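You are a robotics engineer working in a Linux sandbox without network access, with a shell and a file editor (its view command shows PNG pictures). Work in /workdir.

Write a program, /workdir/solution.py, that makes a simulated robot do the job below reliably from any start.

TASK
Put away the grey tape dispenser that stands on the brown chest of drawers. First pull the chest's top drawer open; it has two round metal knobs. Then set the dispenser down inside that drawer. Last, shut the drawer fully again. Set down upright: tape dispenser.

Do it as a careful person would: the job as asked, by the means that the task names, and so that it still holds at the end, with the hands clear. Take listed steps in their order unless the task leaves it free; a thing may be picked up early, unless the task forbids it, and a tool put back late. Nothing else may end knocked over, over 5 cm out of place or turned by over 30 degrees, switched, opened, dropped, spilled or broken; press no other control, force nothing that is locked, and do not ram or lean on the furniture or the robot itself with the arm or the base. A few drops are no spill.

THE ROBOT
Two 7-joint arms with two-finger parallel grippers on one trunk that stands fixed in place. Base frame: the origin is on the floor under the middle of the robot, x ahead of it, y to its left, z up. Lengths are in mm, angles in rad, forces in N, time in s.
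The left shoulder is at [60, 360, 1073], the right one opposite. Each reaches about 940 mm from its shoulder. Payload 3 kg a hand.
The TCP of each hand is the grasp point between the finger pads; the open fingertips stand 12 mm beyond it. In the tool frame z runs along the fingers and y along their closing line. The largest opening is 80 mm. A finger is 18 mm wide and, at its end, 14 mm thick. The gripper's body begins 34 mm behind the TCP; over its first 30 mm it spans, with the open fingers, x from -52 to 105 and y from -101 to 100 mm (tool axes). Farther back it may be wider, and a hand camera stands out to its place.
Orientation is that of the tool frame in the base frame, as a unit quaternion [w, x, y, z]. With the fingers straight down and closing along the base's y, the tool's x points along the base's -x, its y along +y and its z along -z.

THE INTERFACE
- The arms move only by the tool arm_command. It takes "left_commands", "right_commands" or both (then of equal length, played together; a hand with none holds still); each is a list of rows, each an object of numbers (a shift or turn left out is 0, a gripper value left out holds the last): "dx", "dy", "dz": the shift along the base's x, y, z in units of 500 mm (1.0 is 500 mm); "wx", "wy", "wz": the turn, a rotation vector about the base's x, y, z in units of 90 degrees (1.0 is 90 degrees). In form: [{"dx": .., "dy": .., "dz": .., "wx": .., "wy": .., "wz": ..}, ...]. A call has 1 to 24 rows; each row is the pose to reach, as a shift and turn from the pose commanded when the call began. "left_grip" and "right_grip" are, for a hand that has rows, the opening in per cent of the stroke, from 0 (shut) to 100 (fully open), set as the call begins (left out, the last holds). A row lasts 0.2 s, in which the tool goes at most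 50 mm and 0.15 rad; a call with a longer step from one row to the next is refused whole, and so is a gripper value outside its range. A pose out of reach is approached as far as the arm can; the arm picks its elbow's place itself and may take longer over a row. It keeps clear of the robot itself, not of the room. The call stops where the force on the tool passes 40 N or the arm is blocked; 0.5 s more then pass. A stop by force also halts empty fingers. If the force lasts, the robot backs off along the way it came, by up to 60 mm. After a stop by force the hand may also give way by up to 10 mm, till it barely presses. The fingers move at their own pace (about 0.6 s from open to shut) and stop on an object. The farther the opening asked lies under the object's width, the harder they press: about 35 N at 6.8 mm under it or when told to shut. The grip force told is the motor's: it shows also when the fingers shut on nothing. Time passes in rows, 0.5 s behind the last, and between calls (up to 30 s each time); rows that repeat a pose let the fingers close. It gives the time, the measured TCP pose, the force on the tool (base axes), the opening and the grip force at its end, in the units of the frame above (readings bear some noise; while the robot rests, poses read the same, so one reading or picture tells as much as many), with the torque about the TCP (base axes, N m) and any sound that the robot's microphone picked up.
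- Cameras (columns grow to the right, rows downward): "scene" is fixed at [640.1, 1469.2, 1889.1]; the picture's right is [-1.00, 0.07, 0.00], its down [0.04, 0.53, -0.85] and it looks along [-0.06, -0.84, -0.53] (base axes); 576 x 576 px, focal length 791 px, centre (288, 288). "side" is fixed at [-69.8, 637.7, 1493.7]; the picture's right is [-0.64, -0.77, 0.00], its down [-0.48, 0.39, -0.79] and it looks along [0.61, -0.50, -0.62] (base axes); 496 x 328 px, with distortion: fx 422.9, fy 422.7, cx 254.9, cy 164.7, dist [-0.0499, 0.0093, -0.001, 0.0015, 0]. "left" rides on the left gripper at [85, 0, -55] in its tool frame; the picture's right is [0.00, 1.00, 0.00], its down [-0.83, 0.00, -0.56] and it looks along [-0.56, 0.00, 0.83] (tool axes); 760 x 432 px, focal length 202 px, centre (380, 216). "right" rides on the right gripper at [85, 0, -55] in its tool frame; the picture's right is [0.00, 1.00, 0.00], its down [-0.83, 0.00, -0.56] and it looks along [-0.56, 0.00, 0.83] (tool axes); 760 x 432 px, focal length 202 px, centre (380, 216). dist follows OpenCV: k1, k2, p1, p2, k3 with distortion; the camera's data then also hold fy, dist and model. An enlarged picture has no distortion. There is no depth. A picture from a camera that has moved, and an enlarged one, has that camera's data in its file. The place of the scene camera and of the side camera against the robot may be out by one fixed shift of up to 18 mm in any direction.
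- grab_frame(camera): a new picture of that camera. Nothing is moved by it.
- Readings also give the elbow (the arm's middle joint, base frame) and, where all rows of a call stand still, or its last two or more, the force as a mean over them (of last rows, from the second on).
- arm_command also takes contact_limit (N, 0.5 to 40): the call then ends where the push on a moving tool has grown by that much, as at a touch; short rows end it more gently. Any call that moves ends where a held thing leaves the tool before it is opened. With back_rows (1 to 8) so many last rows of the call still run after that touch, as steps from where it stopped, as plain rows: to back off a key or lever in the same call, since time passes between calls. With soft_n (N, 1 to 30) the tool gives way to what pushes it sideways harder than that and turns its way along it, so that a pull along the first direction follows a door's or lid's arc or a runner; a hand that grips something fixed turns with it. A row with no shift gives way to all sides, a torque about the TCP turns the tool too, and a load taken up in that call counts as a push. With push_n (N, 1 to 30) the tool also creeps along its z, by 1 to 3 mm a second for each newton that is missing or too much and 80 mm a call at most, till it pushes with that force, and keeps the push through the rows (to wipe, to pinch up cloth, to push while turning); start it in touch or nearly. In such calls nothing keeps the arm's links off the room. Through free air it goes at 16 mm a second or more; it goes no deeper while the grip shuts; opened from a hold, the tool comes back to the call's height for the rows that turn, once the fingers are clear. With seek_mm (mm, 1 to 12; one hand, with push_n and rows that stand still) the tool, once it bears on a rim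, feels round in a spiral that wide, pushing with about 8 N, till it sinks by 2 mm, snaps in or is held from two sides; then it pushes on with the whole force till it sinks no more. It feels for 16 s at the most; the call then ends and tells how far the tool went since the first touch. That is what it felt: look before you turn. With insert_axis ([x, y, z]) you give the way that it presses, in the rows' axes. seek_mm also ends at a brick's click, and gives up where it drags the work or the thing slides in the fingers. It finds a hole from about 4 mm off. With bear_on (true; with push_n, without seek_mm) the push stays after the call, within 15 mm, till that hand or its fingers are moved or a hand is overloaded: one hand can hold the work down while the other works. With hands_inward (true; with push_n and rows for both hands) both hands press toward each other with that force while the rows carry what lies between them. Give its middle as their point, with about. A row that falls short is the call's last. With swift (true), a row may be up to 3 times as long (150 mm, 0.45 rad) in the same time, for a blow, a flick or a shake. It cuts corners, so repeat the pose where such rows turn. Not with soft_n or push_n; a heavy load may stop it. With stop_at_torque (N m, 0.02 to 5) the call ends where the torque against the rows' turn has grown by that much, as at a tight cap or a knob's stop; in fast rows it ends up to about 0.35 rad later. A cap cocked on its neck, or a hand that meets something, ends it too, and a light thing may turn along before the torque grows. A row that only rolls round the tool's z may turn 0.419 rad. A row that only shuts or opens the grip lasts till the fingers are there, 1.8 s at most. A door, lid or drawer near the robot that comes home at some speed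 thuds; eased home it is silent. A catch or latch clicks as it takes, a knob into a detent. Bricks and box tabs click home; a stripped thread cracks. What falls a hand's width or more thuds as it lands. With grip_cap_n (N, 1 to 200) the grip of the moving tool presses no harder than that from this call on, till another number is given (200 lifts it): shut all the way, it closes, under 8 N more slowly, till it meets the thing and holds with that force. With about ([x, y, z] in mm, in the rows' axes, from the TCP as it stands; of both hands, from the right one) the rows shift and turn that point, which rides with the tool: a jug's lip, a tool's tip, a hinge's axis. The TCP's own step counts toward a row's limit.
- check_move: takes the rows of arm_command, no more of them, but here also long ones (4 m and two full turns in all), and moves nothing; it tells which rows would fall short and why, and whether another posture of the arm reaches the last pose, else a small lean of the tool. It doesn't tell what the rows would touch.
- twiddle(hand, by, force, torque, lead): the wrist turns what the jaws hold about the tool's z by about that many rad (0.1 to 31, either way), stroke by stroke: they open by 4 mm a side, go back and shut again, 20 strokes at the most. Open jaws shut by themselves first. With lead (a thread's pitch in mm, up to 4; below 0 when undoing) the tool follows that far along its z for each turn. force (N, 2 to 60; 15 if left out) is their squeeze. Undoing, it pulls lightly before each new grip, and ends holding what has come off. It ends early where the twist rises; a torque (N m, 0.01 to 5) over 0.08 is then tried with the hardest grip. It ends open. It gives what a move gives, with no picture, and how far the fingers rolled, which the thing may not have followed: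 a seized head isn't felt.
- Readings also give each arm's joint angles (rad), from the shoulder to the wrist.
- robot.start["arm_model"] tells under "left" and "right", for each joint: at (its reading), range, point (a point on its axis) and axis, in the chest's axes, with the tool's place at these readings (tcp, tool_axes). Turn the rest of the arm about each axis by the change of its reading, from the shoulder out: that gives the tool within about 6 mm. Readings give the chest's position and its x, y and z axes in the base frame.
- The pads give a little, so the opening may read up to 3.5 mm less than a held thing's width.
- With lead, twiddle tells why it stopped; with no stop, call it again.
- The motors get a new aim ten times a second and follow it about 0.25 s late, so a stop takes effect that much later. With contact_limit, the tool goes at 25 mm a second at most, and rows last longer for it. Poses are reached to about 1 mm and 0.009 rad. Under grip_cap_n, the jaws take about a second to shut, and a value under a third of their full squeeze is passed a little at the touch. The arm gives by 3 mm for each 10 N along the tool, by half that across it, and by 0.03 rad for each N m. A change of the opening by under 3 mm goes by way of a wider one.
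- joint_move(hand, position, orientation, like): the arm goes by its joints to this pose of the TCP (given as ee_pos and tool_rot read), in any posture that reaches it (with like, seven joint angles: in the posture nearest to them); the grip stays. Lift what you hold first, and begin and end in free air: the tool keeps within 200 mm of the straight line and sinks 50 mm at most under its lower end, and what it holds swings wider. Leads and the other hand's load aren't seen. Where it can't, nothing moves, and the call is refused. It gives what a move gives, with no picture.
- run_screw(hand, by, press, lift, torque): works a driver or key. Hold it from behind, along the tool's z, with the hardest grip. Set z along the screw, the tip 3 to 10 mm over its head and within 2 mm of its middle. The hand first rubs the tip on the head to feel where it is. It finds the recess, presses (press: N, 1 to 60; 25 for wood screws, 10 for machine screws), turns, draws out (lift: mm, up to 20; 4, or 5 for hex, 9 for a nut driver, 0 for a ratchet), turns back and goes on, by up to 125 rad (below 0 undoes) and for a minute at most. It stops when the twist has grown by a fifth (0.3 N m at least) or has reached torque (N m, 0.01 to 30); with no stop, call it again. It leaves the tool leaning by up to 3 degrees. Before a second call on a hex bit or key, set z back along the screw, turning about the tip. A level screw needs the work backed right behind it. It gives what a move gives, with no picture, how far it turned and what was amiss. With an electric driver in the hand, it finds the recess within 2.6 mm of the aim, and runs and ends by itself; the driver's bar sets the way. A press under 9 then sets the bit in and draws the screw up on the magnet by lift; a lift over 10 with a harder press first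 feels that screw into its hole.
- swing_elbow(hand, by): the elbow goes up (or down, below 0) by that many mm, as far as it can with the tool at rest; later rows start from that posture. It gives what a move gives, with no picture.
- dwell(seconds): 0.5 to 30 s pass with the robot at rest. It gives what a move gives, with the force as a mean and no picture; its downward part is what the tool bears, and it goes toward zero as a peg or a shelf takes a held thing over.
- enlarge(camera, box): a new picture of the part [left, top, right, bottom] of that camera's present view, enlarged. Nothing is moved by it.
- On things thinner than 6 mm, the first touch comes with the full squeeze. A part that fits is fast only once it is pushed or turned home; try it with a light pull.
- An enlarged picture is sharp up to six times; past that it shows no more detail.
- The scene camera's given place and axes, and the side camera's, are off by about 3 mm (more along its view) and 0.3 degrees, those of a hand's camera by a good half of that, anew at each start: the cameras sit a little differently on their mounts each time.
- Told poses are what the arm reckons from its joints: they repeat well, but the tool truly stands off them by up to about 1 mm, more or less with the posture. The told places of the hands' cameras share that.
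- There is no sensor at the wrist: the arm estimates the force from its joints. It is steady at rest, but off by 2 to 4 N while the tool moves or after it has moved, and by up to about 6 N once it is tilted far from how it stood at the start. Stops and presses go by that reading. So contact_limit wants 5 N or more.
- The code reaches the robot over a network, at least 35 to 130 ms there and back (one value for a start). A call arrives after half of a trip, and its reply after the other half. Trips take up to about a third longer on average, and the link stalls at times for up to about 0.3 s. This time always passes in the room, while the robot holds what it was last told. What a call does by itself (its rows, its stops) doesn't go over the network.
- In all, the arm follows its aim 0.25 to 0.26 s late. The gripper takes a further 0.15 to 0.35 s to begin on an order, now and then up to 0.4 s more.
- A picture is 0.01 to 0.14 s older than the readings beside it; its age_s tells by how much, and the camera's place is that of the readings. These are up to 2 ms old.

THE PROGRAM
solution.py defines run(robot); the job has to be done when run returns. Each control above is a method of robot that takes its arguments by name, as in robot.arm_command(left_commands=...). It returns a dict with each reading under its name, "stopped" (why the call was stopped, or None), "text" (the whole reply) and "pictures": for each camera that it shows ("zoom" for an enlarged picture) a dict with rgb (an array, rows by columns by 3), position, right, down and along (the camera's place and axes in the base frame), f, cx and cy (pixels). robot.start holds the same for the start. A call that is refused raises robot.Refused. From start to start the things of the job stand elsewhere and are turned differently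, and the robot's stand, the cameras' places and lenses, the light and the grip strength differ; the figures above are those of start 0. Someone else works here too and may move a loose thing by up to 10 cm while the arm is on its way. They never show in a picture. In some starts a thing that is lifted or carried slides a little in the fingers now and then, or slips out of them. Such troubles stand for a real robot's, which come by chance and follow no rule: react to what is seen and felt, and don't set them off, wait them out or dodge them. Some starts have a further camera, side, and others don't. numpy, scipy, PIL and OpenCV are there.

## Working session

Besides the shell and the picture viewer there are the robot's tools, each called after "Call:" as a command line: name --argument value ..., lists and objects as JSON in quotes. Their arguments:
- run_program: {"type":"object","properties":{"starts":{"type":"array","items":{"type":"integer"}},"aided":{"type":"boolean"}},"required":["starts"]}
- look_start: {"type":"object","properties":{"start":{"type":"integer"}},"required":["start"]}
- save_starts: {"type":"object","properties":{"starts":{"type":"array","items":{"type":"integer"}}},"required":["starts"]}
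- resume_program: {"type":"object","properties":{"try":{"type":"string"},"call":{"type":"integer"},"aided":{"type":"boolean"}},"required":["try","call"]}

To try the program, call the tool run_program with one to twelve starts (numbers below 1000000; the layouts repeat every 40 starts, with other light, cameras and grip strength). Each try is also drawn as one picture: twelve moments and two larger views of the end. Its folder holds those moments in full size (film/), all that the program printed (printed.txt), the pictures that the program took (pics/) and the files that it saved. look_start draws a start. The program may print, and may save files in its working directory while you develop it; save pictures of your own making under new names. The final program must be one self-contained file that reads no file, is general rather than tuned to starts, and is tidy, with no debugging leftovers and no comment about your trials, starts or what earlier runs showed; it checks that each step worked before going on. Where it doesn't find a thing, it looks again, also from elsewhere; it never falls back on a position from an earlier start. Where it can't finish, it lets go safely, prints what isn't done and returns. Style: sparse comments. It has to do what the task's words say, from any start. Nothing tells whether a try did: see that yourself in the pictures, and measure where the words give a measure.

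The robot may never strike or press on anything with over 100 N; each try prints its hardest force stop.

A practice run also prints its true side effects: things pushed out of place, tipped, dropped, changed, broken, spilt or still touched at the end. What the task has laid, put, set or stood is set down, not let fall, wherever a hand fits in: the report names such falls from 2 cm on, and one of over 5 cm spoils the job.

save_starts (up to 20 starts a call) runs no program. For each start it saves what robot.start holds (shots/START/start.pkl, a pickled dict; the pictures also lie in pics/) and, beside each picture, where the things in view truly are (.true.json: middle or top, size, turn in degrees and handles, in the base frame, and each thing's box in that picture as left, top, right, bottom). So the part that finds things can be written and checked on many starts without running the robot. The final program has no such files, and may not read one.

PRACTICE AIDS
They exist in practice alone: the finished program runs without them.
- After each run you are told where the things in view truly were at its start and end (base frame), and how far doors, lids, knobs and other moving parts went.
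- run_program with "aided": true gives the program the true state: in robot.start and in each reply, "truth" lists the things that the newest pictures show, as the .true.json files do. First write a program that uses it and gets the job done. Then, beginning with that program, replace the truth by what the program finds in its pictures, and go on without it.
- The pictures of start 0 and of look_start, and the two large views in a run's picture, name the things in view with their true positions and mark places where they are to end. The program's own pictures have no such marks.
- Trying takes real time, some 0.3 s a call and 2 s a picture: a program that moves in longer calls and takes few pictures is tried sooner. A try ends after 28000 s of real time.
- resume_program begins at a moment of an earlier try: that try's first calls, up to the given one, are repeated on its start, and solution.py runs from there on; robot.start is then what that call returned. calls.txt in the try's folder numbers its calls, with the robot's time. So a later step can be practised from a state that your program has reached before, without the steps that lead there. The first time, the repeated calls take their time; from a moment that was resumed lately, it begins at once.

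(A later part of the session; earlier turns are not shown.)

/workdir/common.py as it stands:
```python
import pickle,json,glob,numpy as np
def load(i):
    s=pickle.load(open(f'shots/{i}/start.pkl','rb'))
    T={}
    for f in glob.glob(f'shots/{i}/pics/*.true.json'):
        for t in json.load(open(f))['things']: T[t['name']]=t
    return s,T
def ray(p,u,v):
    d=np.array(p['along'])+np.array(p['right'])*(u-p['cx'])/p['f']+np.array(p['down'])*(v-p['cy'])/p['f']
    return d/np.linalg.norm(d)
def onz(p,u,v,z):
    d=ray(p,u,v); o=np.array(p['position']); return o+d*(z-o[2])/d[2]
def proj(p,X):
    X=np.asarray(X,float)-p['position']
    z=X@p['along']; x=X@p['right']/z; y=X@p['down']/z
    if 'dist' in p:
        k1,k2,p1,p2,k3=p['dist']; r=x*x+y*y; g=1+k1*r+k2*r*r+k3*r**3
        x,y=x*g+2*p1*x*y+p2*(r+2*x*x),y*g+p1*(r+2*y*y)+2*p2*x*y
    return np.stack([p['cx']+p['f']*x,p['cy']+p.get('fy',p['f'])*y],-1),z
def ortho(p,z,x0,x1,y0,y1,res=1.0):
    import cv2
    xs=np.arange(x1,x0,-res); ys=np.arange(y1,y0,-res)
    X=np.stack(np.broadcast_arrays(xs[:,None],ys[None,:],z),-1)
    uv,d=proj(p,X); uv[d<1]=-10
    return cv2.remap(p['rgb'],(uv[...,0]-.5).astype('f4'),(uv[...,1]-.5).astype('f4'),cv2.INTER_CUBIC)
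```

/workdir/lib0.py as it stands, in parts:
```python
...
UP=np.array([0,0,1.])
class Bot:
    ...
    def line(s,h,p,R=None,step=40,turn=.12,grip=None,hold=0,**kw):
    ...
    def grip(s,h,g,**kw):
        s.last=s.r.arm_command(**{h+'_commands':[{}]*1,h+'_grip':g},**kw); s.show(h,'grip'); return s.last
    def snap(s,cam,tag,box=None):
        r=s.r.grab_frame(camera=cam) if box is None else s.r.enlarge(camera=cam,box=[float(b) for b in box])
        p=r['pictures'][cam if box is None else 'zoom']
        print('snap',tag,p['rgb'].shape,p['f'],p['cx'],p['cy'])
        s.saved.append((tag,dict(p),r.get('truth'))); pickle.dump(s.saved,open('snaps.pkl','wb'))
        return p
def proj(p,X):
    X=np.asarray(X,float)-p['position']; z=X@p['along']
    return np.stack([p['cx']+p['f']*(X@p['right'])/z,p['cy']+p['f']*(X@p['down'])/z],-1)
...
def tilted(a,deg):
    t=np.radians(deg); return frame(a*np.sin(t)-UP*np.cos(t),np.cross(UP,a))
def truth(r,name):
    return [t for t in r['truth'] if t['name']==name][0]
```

View /workdir/runs/003_start8/film.png

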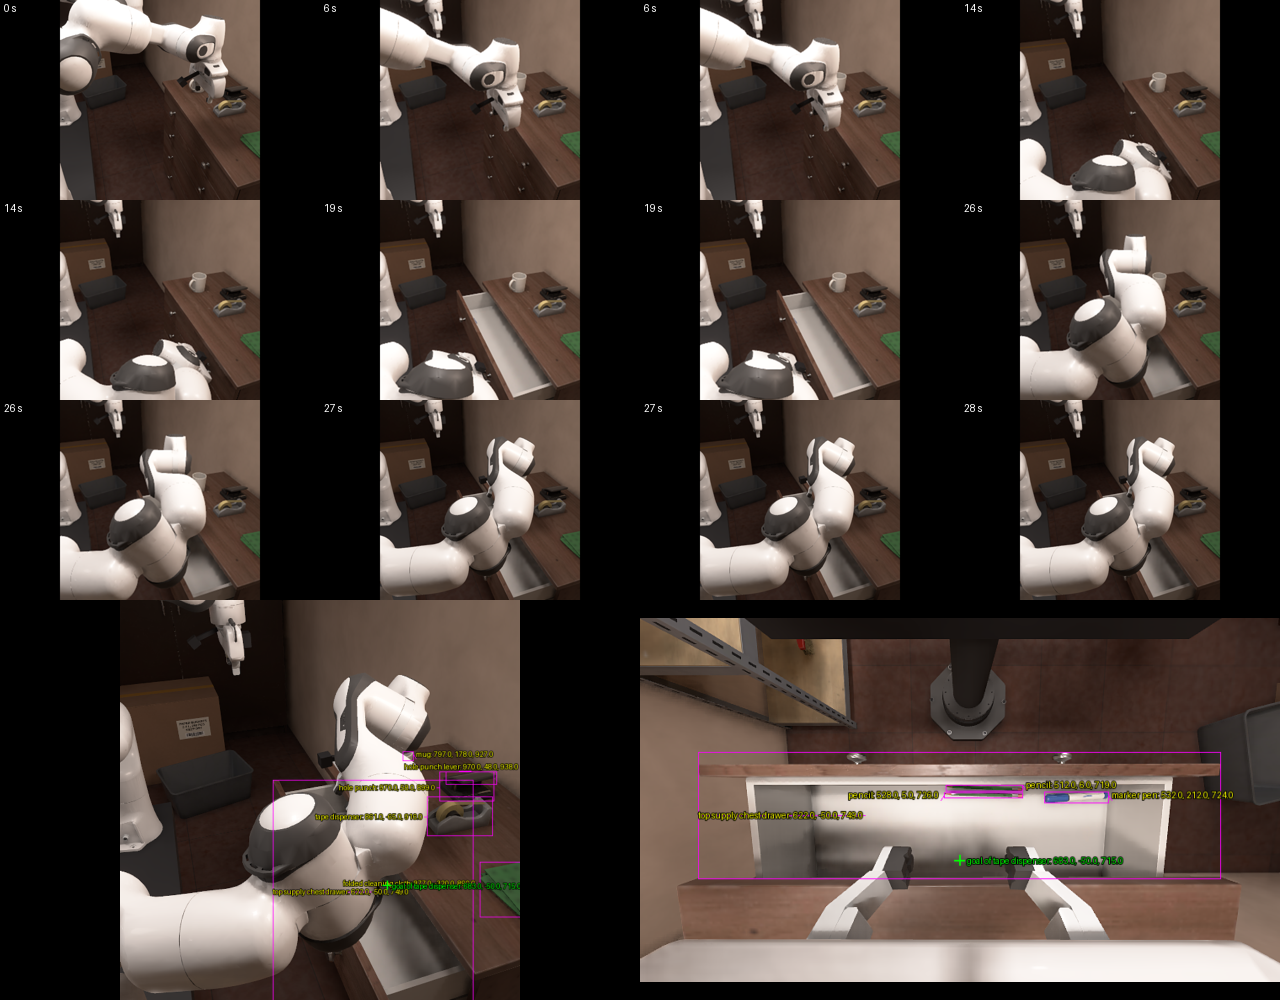

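```bash
cd /workdir; cat > mont.py <<'E'
import sys
from PIL import Image, ImageDraw
out=sys.argv[1]; cols=int(sys.argv[2]); fs=sys.argv[3:]
ims=[Image.open(f).convert('RGB') for f in fs]
w=max(i.width for i in ims); h=max(i.height for i in ims)
M=Image.new('RGB',(w*cols,h*((len(ims)+cols-1)//cols)))
for k,(i,f) in enumerate(zip(ims,fs)):
    ImageDraw.Draw(i).text((4,4),'/'.join(f.split('/')[-3:]),fill='yellow'); M.paste(i,(k%cols*w,k//cols*h))
M.save(out)
E
cd runs/003_start8/pics; python3 /workdir/mont.py /tmp/a.png 2 004_zoom.png 009_zoom.png 012_zoom.png 018_zoom.png 008_right.png 029_right.png
```

```text
(no output)
```

View /tmp/a.png

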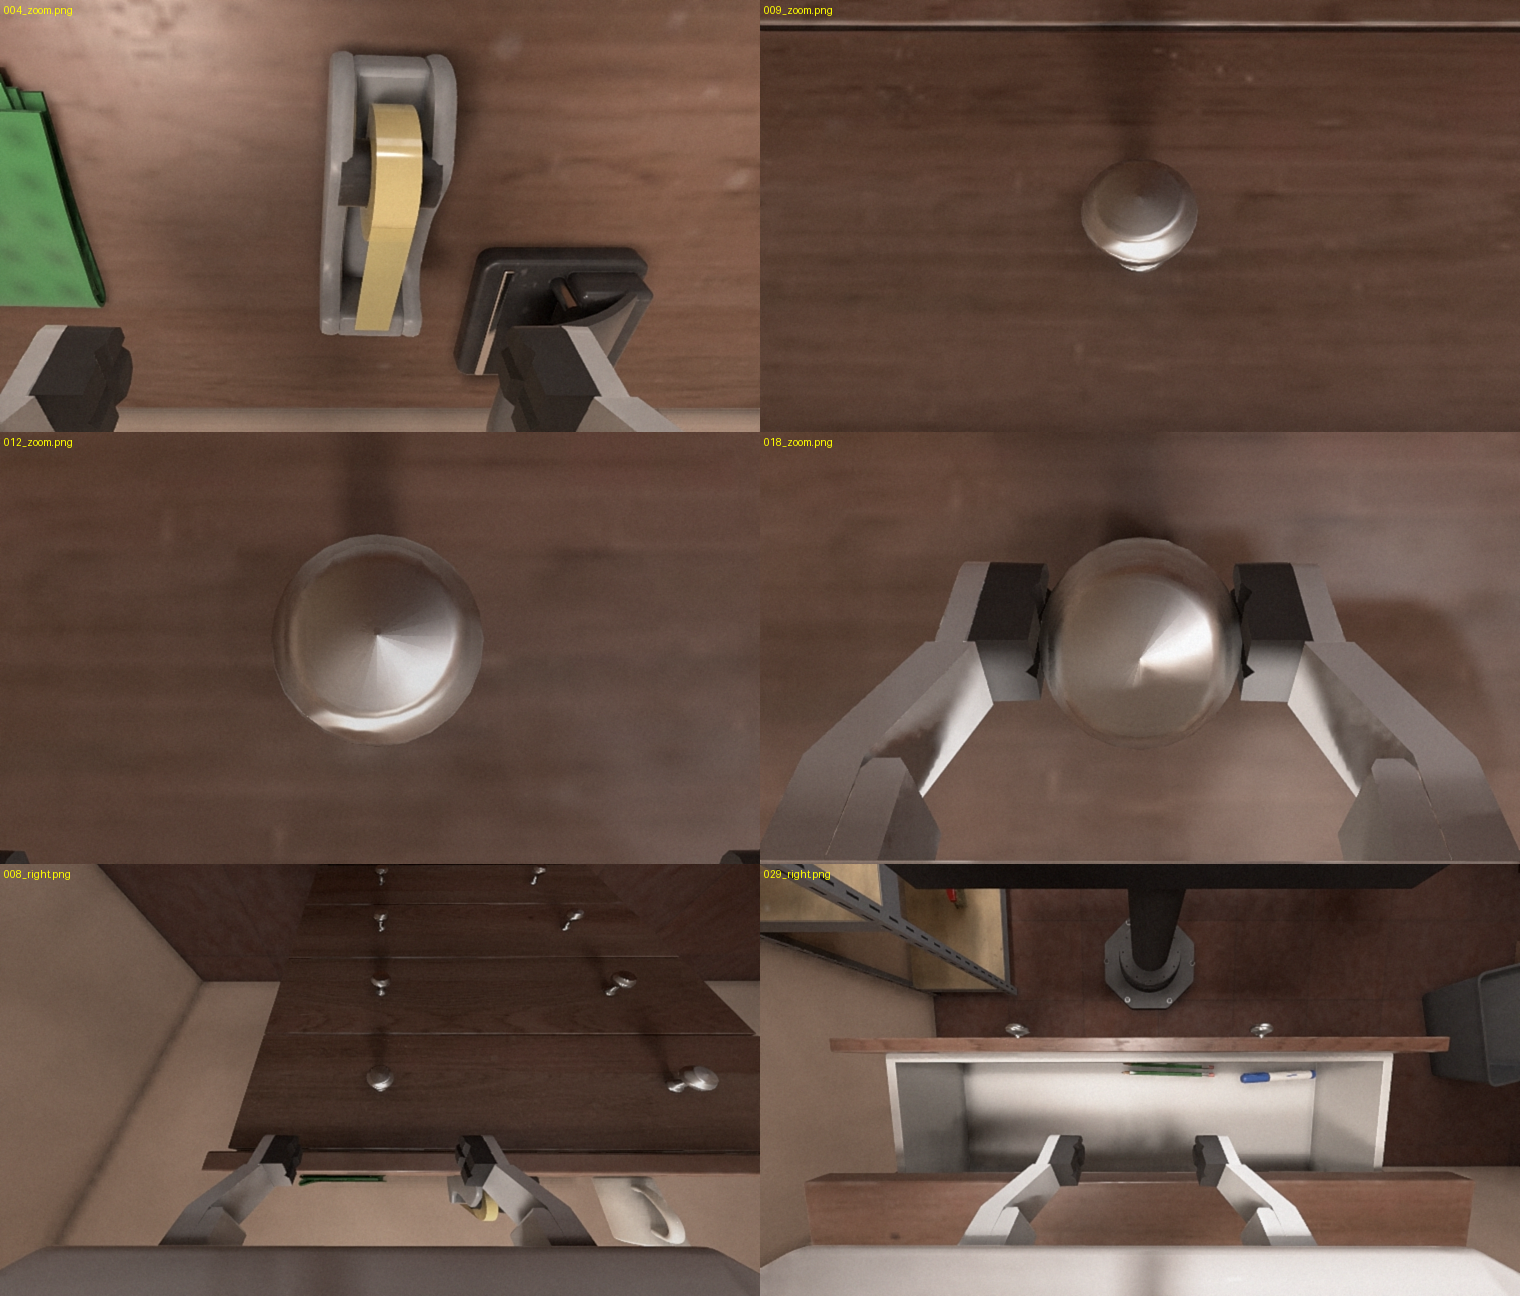

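```bash
cd /workdir; cat >> common.py <<'E'
def chest(T):
    d=T['top supply chest drawer']; h=np.array(d['handles']); m=h.mean(0); m[2]=0
    a=-np.array(d['axis']); a/=np.linalg.norm(a); l=np.array([-a[1],a[0],0])
    return m,np.column_stack([a,l,[0,0,1]])
def loadpic(f):
    from PIL import Image
    p=json.load(open(f+'.json')); p={k:(np.array(v) if isinstance(v,list) else v) for k,v in p.items()}
    p['rgb']=np.array(Image.open(f+'.png').convert('RGB')); return p
def tri(obs):
    A=np.zeros((3,3)); b=np.zeros(3)
    for p,u,v in obs:
        d=ray(p,u,v); M=np.eye(3)-np.outer(d,d); A+=M; b+=M@p['position']
    return np.linalg.solve(A,b)
E
python3 - <<'E'
from common import *
for i,cam,pts in [(1,'right',[(270,168),(347,274)]),(7,'right',[(374,218),(236,218),(100,258),(460,180)]),(19,'right',[(360,227),(222,227)]),(26,'right',[(284,190),(95,52),(352,283)]),(0,'left',[(600,174),(700,80)]),(14,'right',[(600,210),(130,108)])]:
    s,T=load(i); m,C=chest(T); p=s['pictures'][cam]
    print(i,[((onz(p,u,v,0)-m)@C).round() for u,v in pts])
# drawer
p=loadpic('runs/003_start8/pics/029_right'); q=loadpic('runs/003_start8/pics/027_right')
print(p['position'],q['position'])
for n,(u,v),z in [('floor front right',(967-760,1066-864),715),('floor front left',(1315-760,1066-864),715),('top edge',(820-760,1176-864),880),('front top inner',(830-760,1051-864),852),('front top outer',(830-760,1038-864),852),('box rim inner',(895-760,1062-864),835),('box rim inner',(1384-760,1062-864),835)]:
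    print(n,(onz(p,u,v,z)-[451.7,-50,0]).round())
E
cd runs/003_start8/pics; python3 /workdir/mont.py /tmp/a.png 2 027_right.png 030_scene.png
```

```text
1 [array([-498., -672.,    0.]), array([  450., -1087.,     0.])]
7 [array([-488., -675.,    0.]), array([-1481.,  -676.,     0.]), array([-2779., -1083.,     0.]), array([  64., -380.,    0.])]
19 [array([-483., -669.,    0.]), array([-1490.,  -670.,     0.])]
26 [array([-497., -671.,    0.]), array([-1484.,  -652.,     0.]), array([  446., -1086.,     0.])]
0 [array([ 466., 1685.,    0.]), array([ -12., 1874.,    0.])]
14 [array([ 461., 1593.,    0.]), array([ -135., -1096.,     0.])]
[ 508.1  -50.3 1108.2] [ 470.5  -51.2 1074.3]
floor front right [  60. -335.  715.]
floor front left [ 61. 342. 715.]
top edge [ 187. -376.  880.]
front top inner [  39. -389.  852.]
front top outer [  23. -387.  852.]
box rim inner [  53. -329.  835.]
box rim inner [ 54. 331. 835.]
```

View /tmp/a.png

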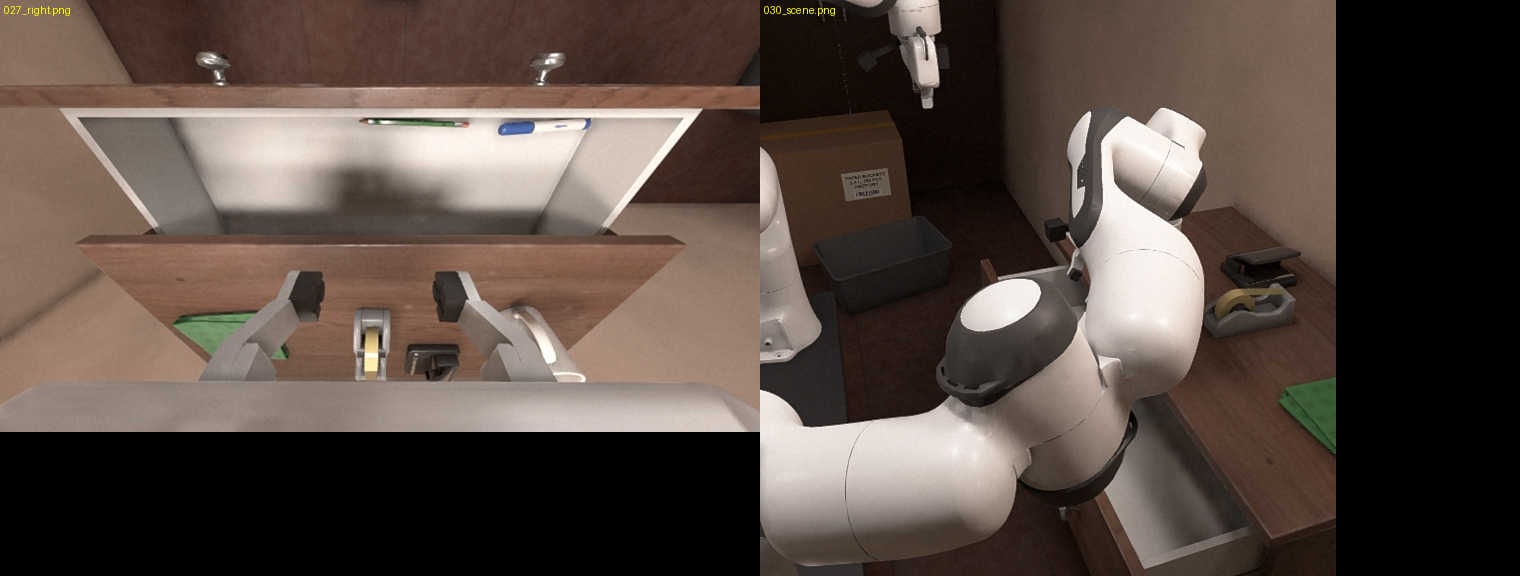

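```bash
cd /workdir; cp lib0.py solution.py; cat >> solution.py <<'E'
def run(robot):
    b=Bot(robot); h='right'
    t=truth(robot.start,'tape dispenser'); c=np.array(t['centre']); yaw=np.radians(t['yaw'])
    e=np.array([np.cos(yaw),np.sin(yaw),0]); n=np.cross(UP,e)
    b.line('left',[350,450,1200])
    def look(tag,d,dist,tilt):
        R=tilted(d,tilt); along=R@[-.56,0,.83]
        cam=c-along*dist
        b.line(h,cam-R@[85,0,-55]+R@[0,0,0],R)
        p=b.snap(h,tag); u,v=proj(p,c); s=202*100/dist
        b.snap(h,tag+'z',[u-s,v-s*.57,u+s,v+s*.57])
    def look2(tag,d,pos,tilt):
        R=tilted(d,tilt)
        b.line(h,pos,R)
        p=b.snap(h,tag); u,v=proj(p,c); s=202*105/((c-p['position'])@p['along'])
        b.snap(h,tag+'z',[u-s,v-s*.57,u+s,v+s*.57])
    look2('top',-e,c+UP*120-e*60,-15)
    look2('side',n,c+UP*120-n*120,0)
    look2('side2',n,c+UP*40-n*140,15)
    b.line(h,c+UP*120,tilted(-e,0))
    for off,z in [(0,42),(22,42),(-55,36)]:
        g=c+e*off+UP*(z-36)
        b.line(h,g+UP*45,tilted(-e,0),grip=100)
        b.line(h,g,contact_limit=8)
        b.last=robot.dwell(seconds=1); print('mean',b.last[h+'_mean force'],b.last[h+'_moment'])
        b.grip(h,0); b.snap(h,'grip'); print(truth(dict(truth=b.saved[-1][2]),'tape dispenser'))
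        b.line(h,g+UP*15,step=10)
        b.last=robot.dwell(seconds=2); print('mean',b.last[h+'_mean force'],b.last[h+'_moment'])
        b.snap(h,'lift'); print(truth(dict(truth=b.saved[-1][2]),'tape dispenser'))
        b.line(h,g,step=10,contact_limit=8)
        b.grip(h,100)
        b.line(h,g+UP*45)
        b.snap(h,'after'); t=truth(dict(truth=b.saved[-1][2]),'tape dispenser'); print(t); c=np.array(t['centre'])
E
```

```text
(no output)
```

Call:
run_program --starts '[34]' --aided true

```text
start 34: the program ran to its end; ended at 59 s after 47 calls; force stops 0; side effects: none; picture: runs/004_start34/film.png
truly, at the start (base frame, mm): top supply chest drawer middle [705.0, -50.0, 749.0], slid to 0.0 (shut 0.0, open 343.0); tape dispenser middle [605.0, -132.0, 916.0], turned -169.0 degrees; mug middle [697.0, 239.0, 927.0], turned -160.0 degrees; folded cleaning cloth middle [777.0, -320.0, 890.0], turned -90.0 degrees; hole punch lever middle [870.0, 109.0, 938.0], turned to -0.0 degrees (shut 0.0, open 16.0); hole punch middle [870.0, 119.0, 899.0], turned 0.0 degrees
truly, at the end (base frame, mm): top supply chest drawer middle [705.0, -50.0, 749.0], slid to 0.0 (shut 0.0, open 343.0); tape dispenser middle [610.0, -130.0, 916.0], turned -169.0 degrees; folded cleaning cloth middle [777.0, -320.0, 890.0], turned -90.0 degrees; hole punch lever middle [870.0, 109.0, 938.0], turned to -0.0 degrees (shut 0.0, open 16.0); hole punch middle [870.0, 119.0, 899.0], turned 0.0 degrees; mug middle [697.0, 239.0, 927.0], turned -160.0 degrees; second supply chest drawer middle [705.0, -50.0, 566.0], slid to 0.0 (shut 0.0, open 343.0)
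truly, parts that move: top supply chest drawer slides from 0 (shut) to 343 (open) mm: 0 at the start, 0 to 0 on the way, 0 at the end; hole punch lever turns from 0 (shut) to 16 (open) degrees: -0 at the start, -0 to -0 on the way, -0 at the end; second supply chest drawer slides from 0 (shut) to 343 (open) mm: 0 at the start, 0 to 0 on the way, 0 at the end
36.2, 922.0] F [0.0, 0.1, -4.4] M [-0.21, 0.22, -0.02] open 58.0 27.6 q [0.642, 0.271, -0.243, 2.136, 0.098, 0.745, 0.147] None []
grip 41.1 [584.1, -135.9, 922.1] F [0.5, -0.4, 2.5] M [-0.02, 0.06, -0.06] open 80.0 0.0 q [0.642, 0.272, -0.243, 2.135, 0.098, 0.747, 0.147] None []
line 1.3s 42.1 [583.8, -136.2, 966.9] F [0.7, -1.3, -0.2] M [0.04, 0.13, -0.16] open 80.0 0.0 q [0.644, 0.194, -0.248, 2.11, 0.066, 0.846, 0.169] None []
snap after (432, 760, 3) 201.6 380.0 216.0
{'name': 'tape dispenser', 'centre': [606.0, -131.0, 916.0], 'size': [150.0, 58.0, 72.0], 'yaw': -169.0, 'tilt': 0, 'foot_top_z': [880.0, 952.0]}
line 1.4s 43.2 [659.5, -120.9, 961.3] F [0.3, -0.8, 0.8] M [-0.05, 0.12, -0.07] open 80.0 0.1 q [0.59, 0.414, -0.232, 1.805, 0.112, 0.934, 0.112] None []
line 2.9s 45.6 [659.9, -120.3, 915.3] F [0.6, -0.7, 1.2] M [-0.02, 0.16, 0.02] open 80.0 0.0 q [0.579, 0.48, -0.216, 1.833, 0.127, 0.84, 0.103] None []
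mean [0.64, -0.51, 1.46] [-0.02, 0.14, 0.0]
grip 48.9 [660.0, -120.5, 915.4] F [2.0, -1.9, 2.3] M [-0.09, 0.15, 0.01] open 57.9 26.8 q [0.579, 0.48, -0.216, 1.833, 0.127, 0.84, 0.103] None []
snap grip (432, 760, 3) 201.6 380.0 216.0
{'name': 'tape dispenser', 'centre': [606.0, -131.0, 916.0], 'size': [150.0, 58.0, 72.0], 'yaw': -169.0, 'tilt': 0, 'foot_top_z': [880.0, 952.0]}
line 4.2s 51.3 [659.6, -119.7, 930.5] F [1.0, -1.0, 0.4] M [0.11, -0.08, -0.09] open 37.9 26.9 q [0.581, 0.456, -0.218, 1.827, 0.12, 0.866, 0.108] None []
mean [1.31, -1.41, 0.96] [0.12, 0.11, 0.01]
snap lift (432, 760, 3) 201.6 380.0 216.0
{'name': 'tape dispenser', 'centre': [610.0, -130.0, 916.0], 'size': [150.0, 58.0, 72.0], 'yaw': -169.0, 'tilt': 0, 'foot_top_z': [880.0, 952.0]}
line 2.5s 55.1 [659.6, -119.7, 930.4] F [1.6, -0.8, 0.2] M [0.16, 0.03, -0.03] open 37.9 26.8 q [0.579, 0.454, -0.216, 1.829, 0.12, 0.862, 0.108] stopped in row 2 (right hand): the force on the tool changed by as much as was asked; the commanded pose now lies on the row's line, as far along as the tool got []
grip 57.6 [659.7, -119.6, 931.6] F [0.9, -0.2, -0.5] M [0.0, 0.08, -0.08] open 79.6 0.0 q [0.579, 0.457, -0.218, 1.82, 0.117, 0.878, 0.112] None []
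line 2.0s 58.4 [660.5, -120.7, 960.4] F [1.6, -1.4, -0.9] M [0.12, 0.14, -0.13] open 79.6 0.1 q [0.579, 0.417, -0.222, 1.801, 0.103, 0.935, 0.119] None []
snap after (432, 760, 3) 201.6 380.0 216.0
{'name': 'tape dispenser', 'centre': [610.0, -130.0, 916.0], 'size': [150.0, 58.0, 72.0], 'yaw': -169.0, 'tilt': 0, 'foot_top_z': [880.0, 952.0]}
```

```bash
cd /workdir/runs/004_start34; cat printed.txt | cut -c1-200 | sed 's/ q \[.*\] None.*//' | head -48; ls pics/*.png; python3 /workdir/mont.py /tmp/a.png 2 pics/*zoom.png $(ls pics/*right.png | sed -n '5p;6p;9p')
```

```text
line 4.0s 2.4 [350.2, 449.7, 1199.5] F [0.6, -2.2, -0.4] M [0.24, 0.07, -0.05] open 80.0 0.1
line 2.8s 4.8 [663.9, -121.4, 1037.1] F [0.8, 0.3, -0.1] M [-0.05, 0.1, -0.12] open 80.0 0.1
snap top (432, 760, 3) 201.6 380.0 216.0
snap topz (432, 760, 3) 675.7 377.8 418.6
line 5.8s 9.1 [582.6, -13.5, 1034.5] F [1.1, -0.8, 0.5] M [-0.09, 0.25, 0.02] open 80.0 0.1
snap side (432, 760, 3) 201.6 380.0 216.0
snap sidez (432, 760, 3) 930.5 382.1 -48.0
line 1.6s 10.5 [578.4, 5.4, 956.5] F [2.3, -1.1, 1.5] M [0.12, 0.17, -0.12] open 80.0 0.1
snap side2 (432, 760, 3) 201.6 380.0 216.0
snap side2z (432, 760, 3) 813.2 378.4 -146.4
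line 5.2s 14.2 [604.0, -131.9, 1035.7] F [0.0, 0.8, -0.7] M [-0.24, 0.11, -0.01] open 80.0 0.0
line 2.4s 15.2 [605.2, -131.6, 967.2] F [1.3, -0.9, 2.0] M [0.1, 0.25, -0.1] open 80.0 0.0
line 3.4s 17.6 [605.2, -132.5, 922.0] F [1.6, -0.3, 1.6] M [-0.02, 0.17, -0.06] open 80.0 0.0
mean [1.5, -0.56, 1.01] [0.02, 0.21, -0.04]
grip 20.9 [605.1, -132.3, 922.2] F [1.6, 0.0, 0.8] M [-0.12, 0.25, 0.04] open 58.0 27.3
snap grip (432, 760, 3) 201.6 380.0 216.0
{'name': 'tape dispenser', 'centre': [605.0, -132.0, 916.0], 'size': [150.0, 58.0, 72.0], 'yaw': -169.0, 'tilt': 0, 'foot_top_z': [880.0, 952.0]}
line 1.9s 22.0 [605.5, -131.6, 936.6] F [2.0, -0.3, -7.8] M [-0.02, 0.25, -0.12] open 57.9 27.0
mean [2.43, -0.19, -7.1] [-0.04, 0.25, -0.13]
snap lift (432, 760, 3) 201.6 380.0 216.0
{'name': 'tape dispenser', 'centre': [606.0, -132.0, 930.0], 'size': [150.0, 58.0, 72.0], 'yaw': -169.0, 'tilt': 0, 'foot_top_z': [894.0, 966.0]}
line 2.3s 25.9 [605.1, -132.5, 922.4] F [2.0, 0.0, -4.6] M [0.05, 0.23, 0.01] open 57.9 27.5
grip 27.1 [604.8, -132.4, 922.2] F [0.9, -0.2, 0.0] M [-0.04, 0.13, -0.04] open 80.0 0.0
line 2.2s 28.1 [604.7, -132.0, 966.6] F [0.8, 0.2, -0.3] M [-0.07, 0.06, 0.08] open 80.0 0.0
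snap after (432, 760, 3) 201.6 380.0 216.0
{'name': 'tape dispenser', 'centre': [605.0, -132.0, 916.0], 'size': [150.0, 58.0, 72.0], 'yaw': -169.0, 'tilt': 0, 'foot_top_z': [880.0, 952.0]}
line 1.1s 29.0 [583.8, -135.5, 967.5] F [1.2, -0.5, 1.4] M [0.04, 0.11, -0.13] open 80.0 0.0
line 3.2s 31.4 [583.5, -137.4, 921.5] F [0.9, -0.6, 1.9] M [0.09, 0.1, -0.08] open 80.0 0.0
mean [0.9, -1.01, 2.02] [0.11, 0.08, -0.05]
grip 34.7 [583.1, -136.7, 921.9] F [0.6, -0.3, 2.0] M [0.12, -0.14, -0.02] open 58.0 27.3
snap grip (432, 760, 3) 201.6 380.0 216.0
{'name': 'tape dispenser', 'centre': [605.0, -132.0, 916.0], 'size': [150.0, 58.0, 72.0], 'yaw': -169.0, 'tilt': 0, 'foot_top_z': [880.0, 952.0]}
line 2.3s 35.8 [583.0, -136.4, 936.6] F [-0.4, -0.3, -7.0] M [0.06, 0.11, -0.14] open 58.0 26.8
mean [1.01, -1.2, -6.27] [0.08, 0.42, -0.15]
snap lift (432, 760, 3) 201.6 380.0 216.0
{'name': 'tape dispenser', 'centre': [605.0, -132.0, 931.0], 'size': [150.0, 58.0, 72.0], 'yaw': -169.0, 'tilt': 0, 'foot_top_z': [895.0, 968.0]}
line 3.0s 39.7 [583.9, -136.2, 922.0] F [0.0, 0.1, -4.4] M [-0.21, 0.22, -0.02] open 58.0 27.6
grip 41.1 [584.1, -135.9, 922.1] F [0.5, -0.4, 2.5] M [-0.02, 0.06, -0.06] open 80.0 0.0
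line 1.3s 42.1 [583.8, -136.2, 966.9] F [0.7, -1.3, -0.2] M [0.04, 0.13, -0.16] open 80.0 0.0
snap after (432, 760, 3) 201.6 380.0 216.0
{'name': 'tape dispenser', 'centre': [606.0, -131.0, 916.0], 'size': [150.0, 58.0, 72.0], 'yaw': -169.0, 'tilt': 0, 'foot_top_z': [880.0, 952.0]}
line 1.4s 43.2 [659.5, -120.9, 961.3] F [0.3, -0.8, 0.8] M [-0.05, 0.12, -0.07] open 80.0 0.1
line 2.9s 45.6 [659.9, -120.3, 915.3] F [0.6, -0.7, 1.2] M [-0.02, 0.16, 0.02] open 80.0 0.0
mean [0.64, -0.51, 1.46] [-0.02, 0.14, 0.0]
grip 48.9 [660.0, -120.5, 915.4] F [2.0, -1.9, 2.3] M [-0.09, 0.15, 0.01] open 57.9 26.8
snap grip (432, 760, 3) 201.6 380.0 216.0
{'name': 'tape dispenser', 'centre': [606.0, -131.0, 916.0], 'size': [150.0, 58.0, 72.0], 'yaw': -169.0, 'tilt': 0, 'foot_top_z': [880.0, 952.0]}
line 4.2s 51.3 [659.6, -119.7, 930.5] F [1.0, -1.0, 0.4] M [0.11, -0.08, -0.09] open 37.9 26.9
pics/000_left.png
pics/000_right.png
pics/000_scene.png
pics/000_side.png
pics/003_right.png
pics/004_zoom.png
pics/007_right.png
pics/008_zoom.png
pics/010_right.png
pics/011_zoom.png
pics/019_right.png
pics/022_right.png
pics/027_right.png
pics/033_right.png
pics/037_right.png
pics/041_right.png
pics/047_right.png
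pics/051_right.png
pics/056_right.png
```

View /tmp/a.png

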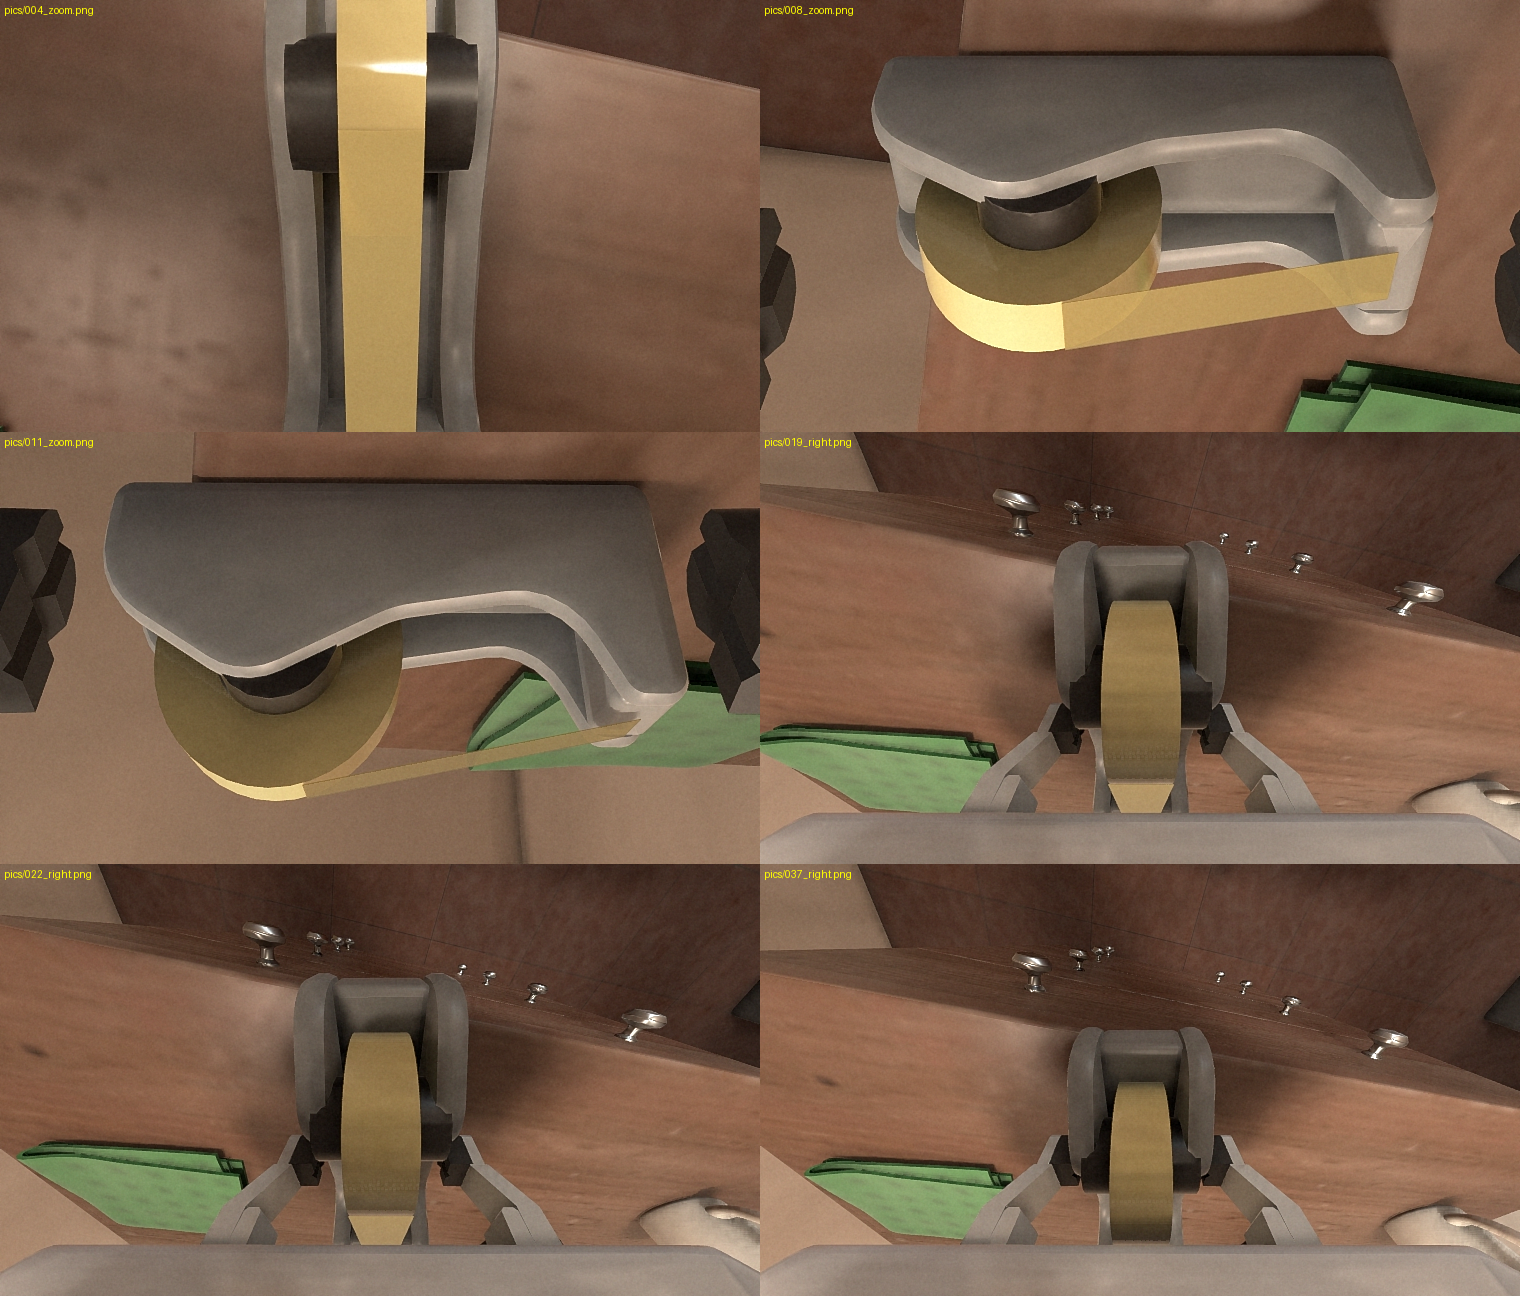

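```bash
cd /workdir; python3 - <<'E'
from common import *
import cv2
from PIL import Image
c=np.array([605,-132,880.]); yaw=np.radians(-169); e=np.array([np.cos(yaw),np.sin(yaw),0]); n=np.cross([0,0,1],e)
rows=[]
for f,ys in (('011',(-29,-9.5)),('008',(-29,-9.5))):
    p=loadpic(f'runs/004_start34/pics/{f}_zoom'); ims=[]
    for y in ys:
        xs=np.arange(-90,90,.2); zs=np.arange(85,-10,-.2)
        X=c+xs[None,:,None]*e+y*n+zs[:,None,None]*np.array([0,0,1])
        uv,d=proj(p,X)
        im=cv2.remap(p['rgb'],(uv[...,0]-.5).astype('f4'),(uv[...,1]-.5).astype('f4'),cv2.INTER_CUBIC)
        g=im.copy()
        for x in range(-80,90,10): cv2.line(g,((x+90)*5,0),((x+90)*5,500),(0,255,255),1); cv2.putText(im,str(x),((x+90)*5,470),0,.4,(255,255,0))
        for z in range(0,90,10): cv2.line(g,(0,(85-z)*5),(900,(85-z)*5),(0,255,255),1); cv2.putText(im,str(z),(0,(85-z)*5),0,.4,(255,255,0))
        ims.append(cv2.addWeighted(im,.75,g,.25,0))
    rows.append(np.hstack(ims))
Image.fromarray(np.vstack(rows)).save('/tmp/a.png')
E
```

```text
(no output)
```

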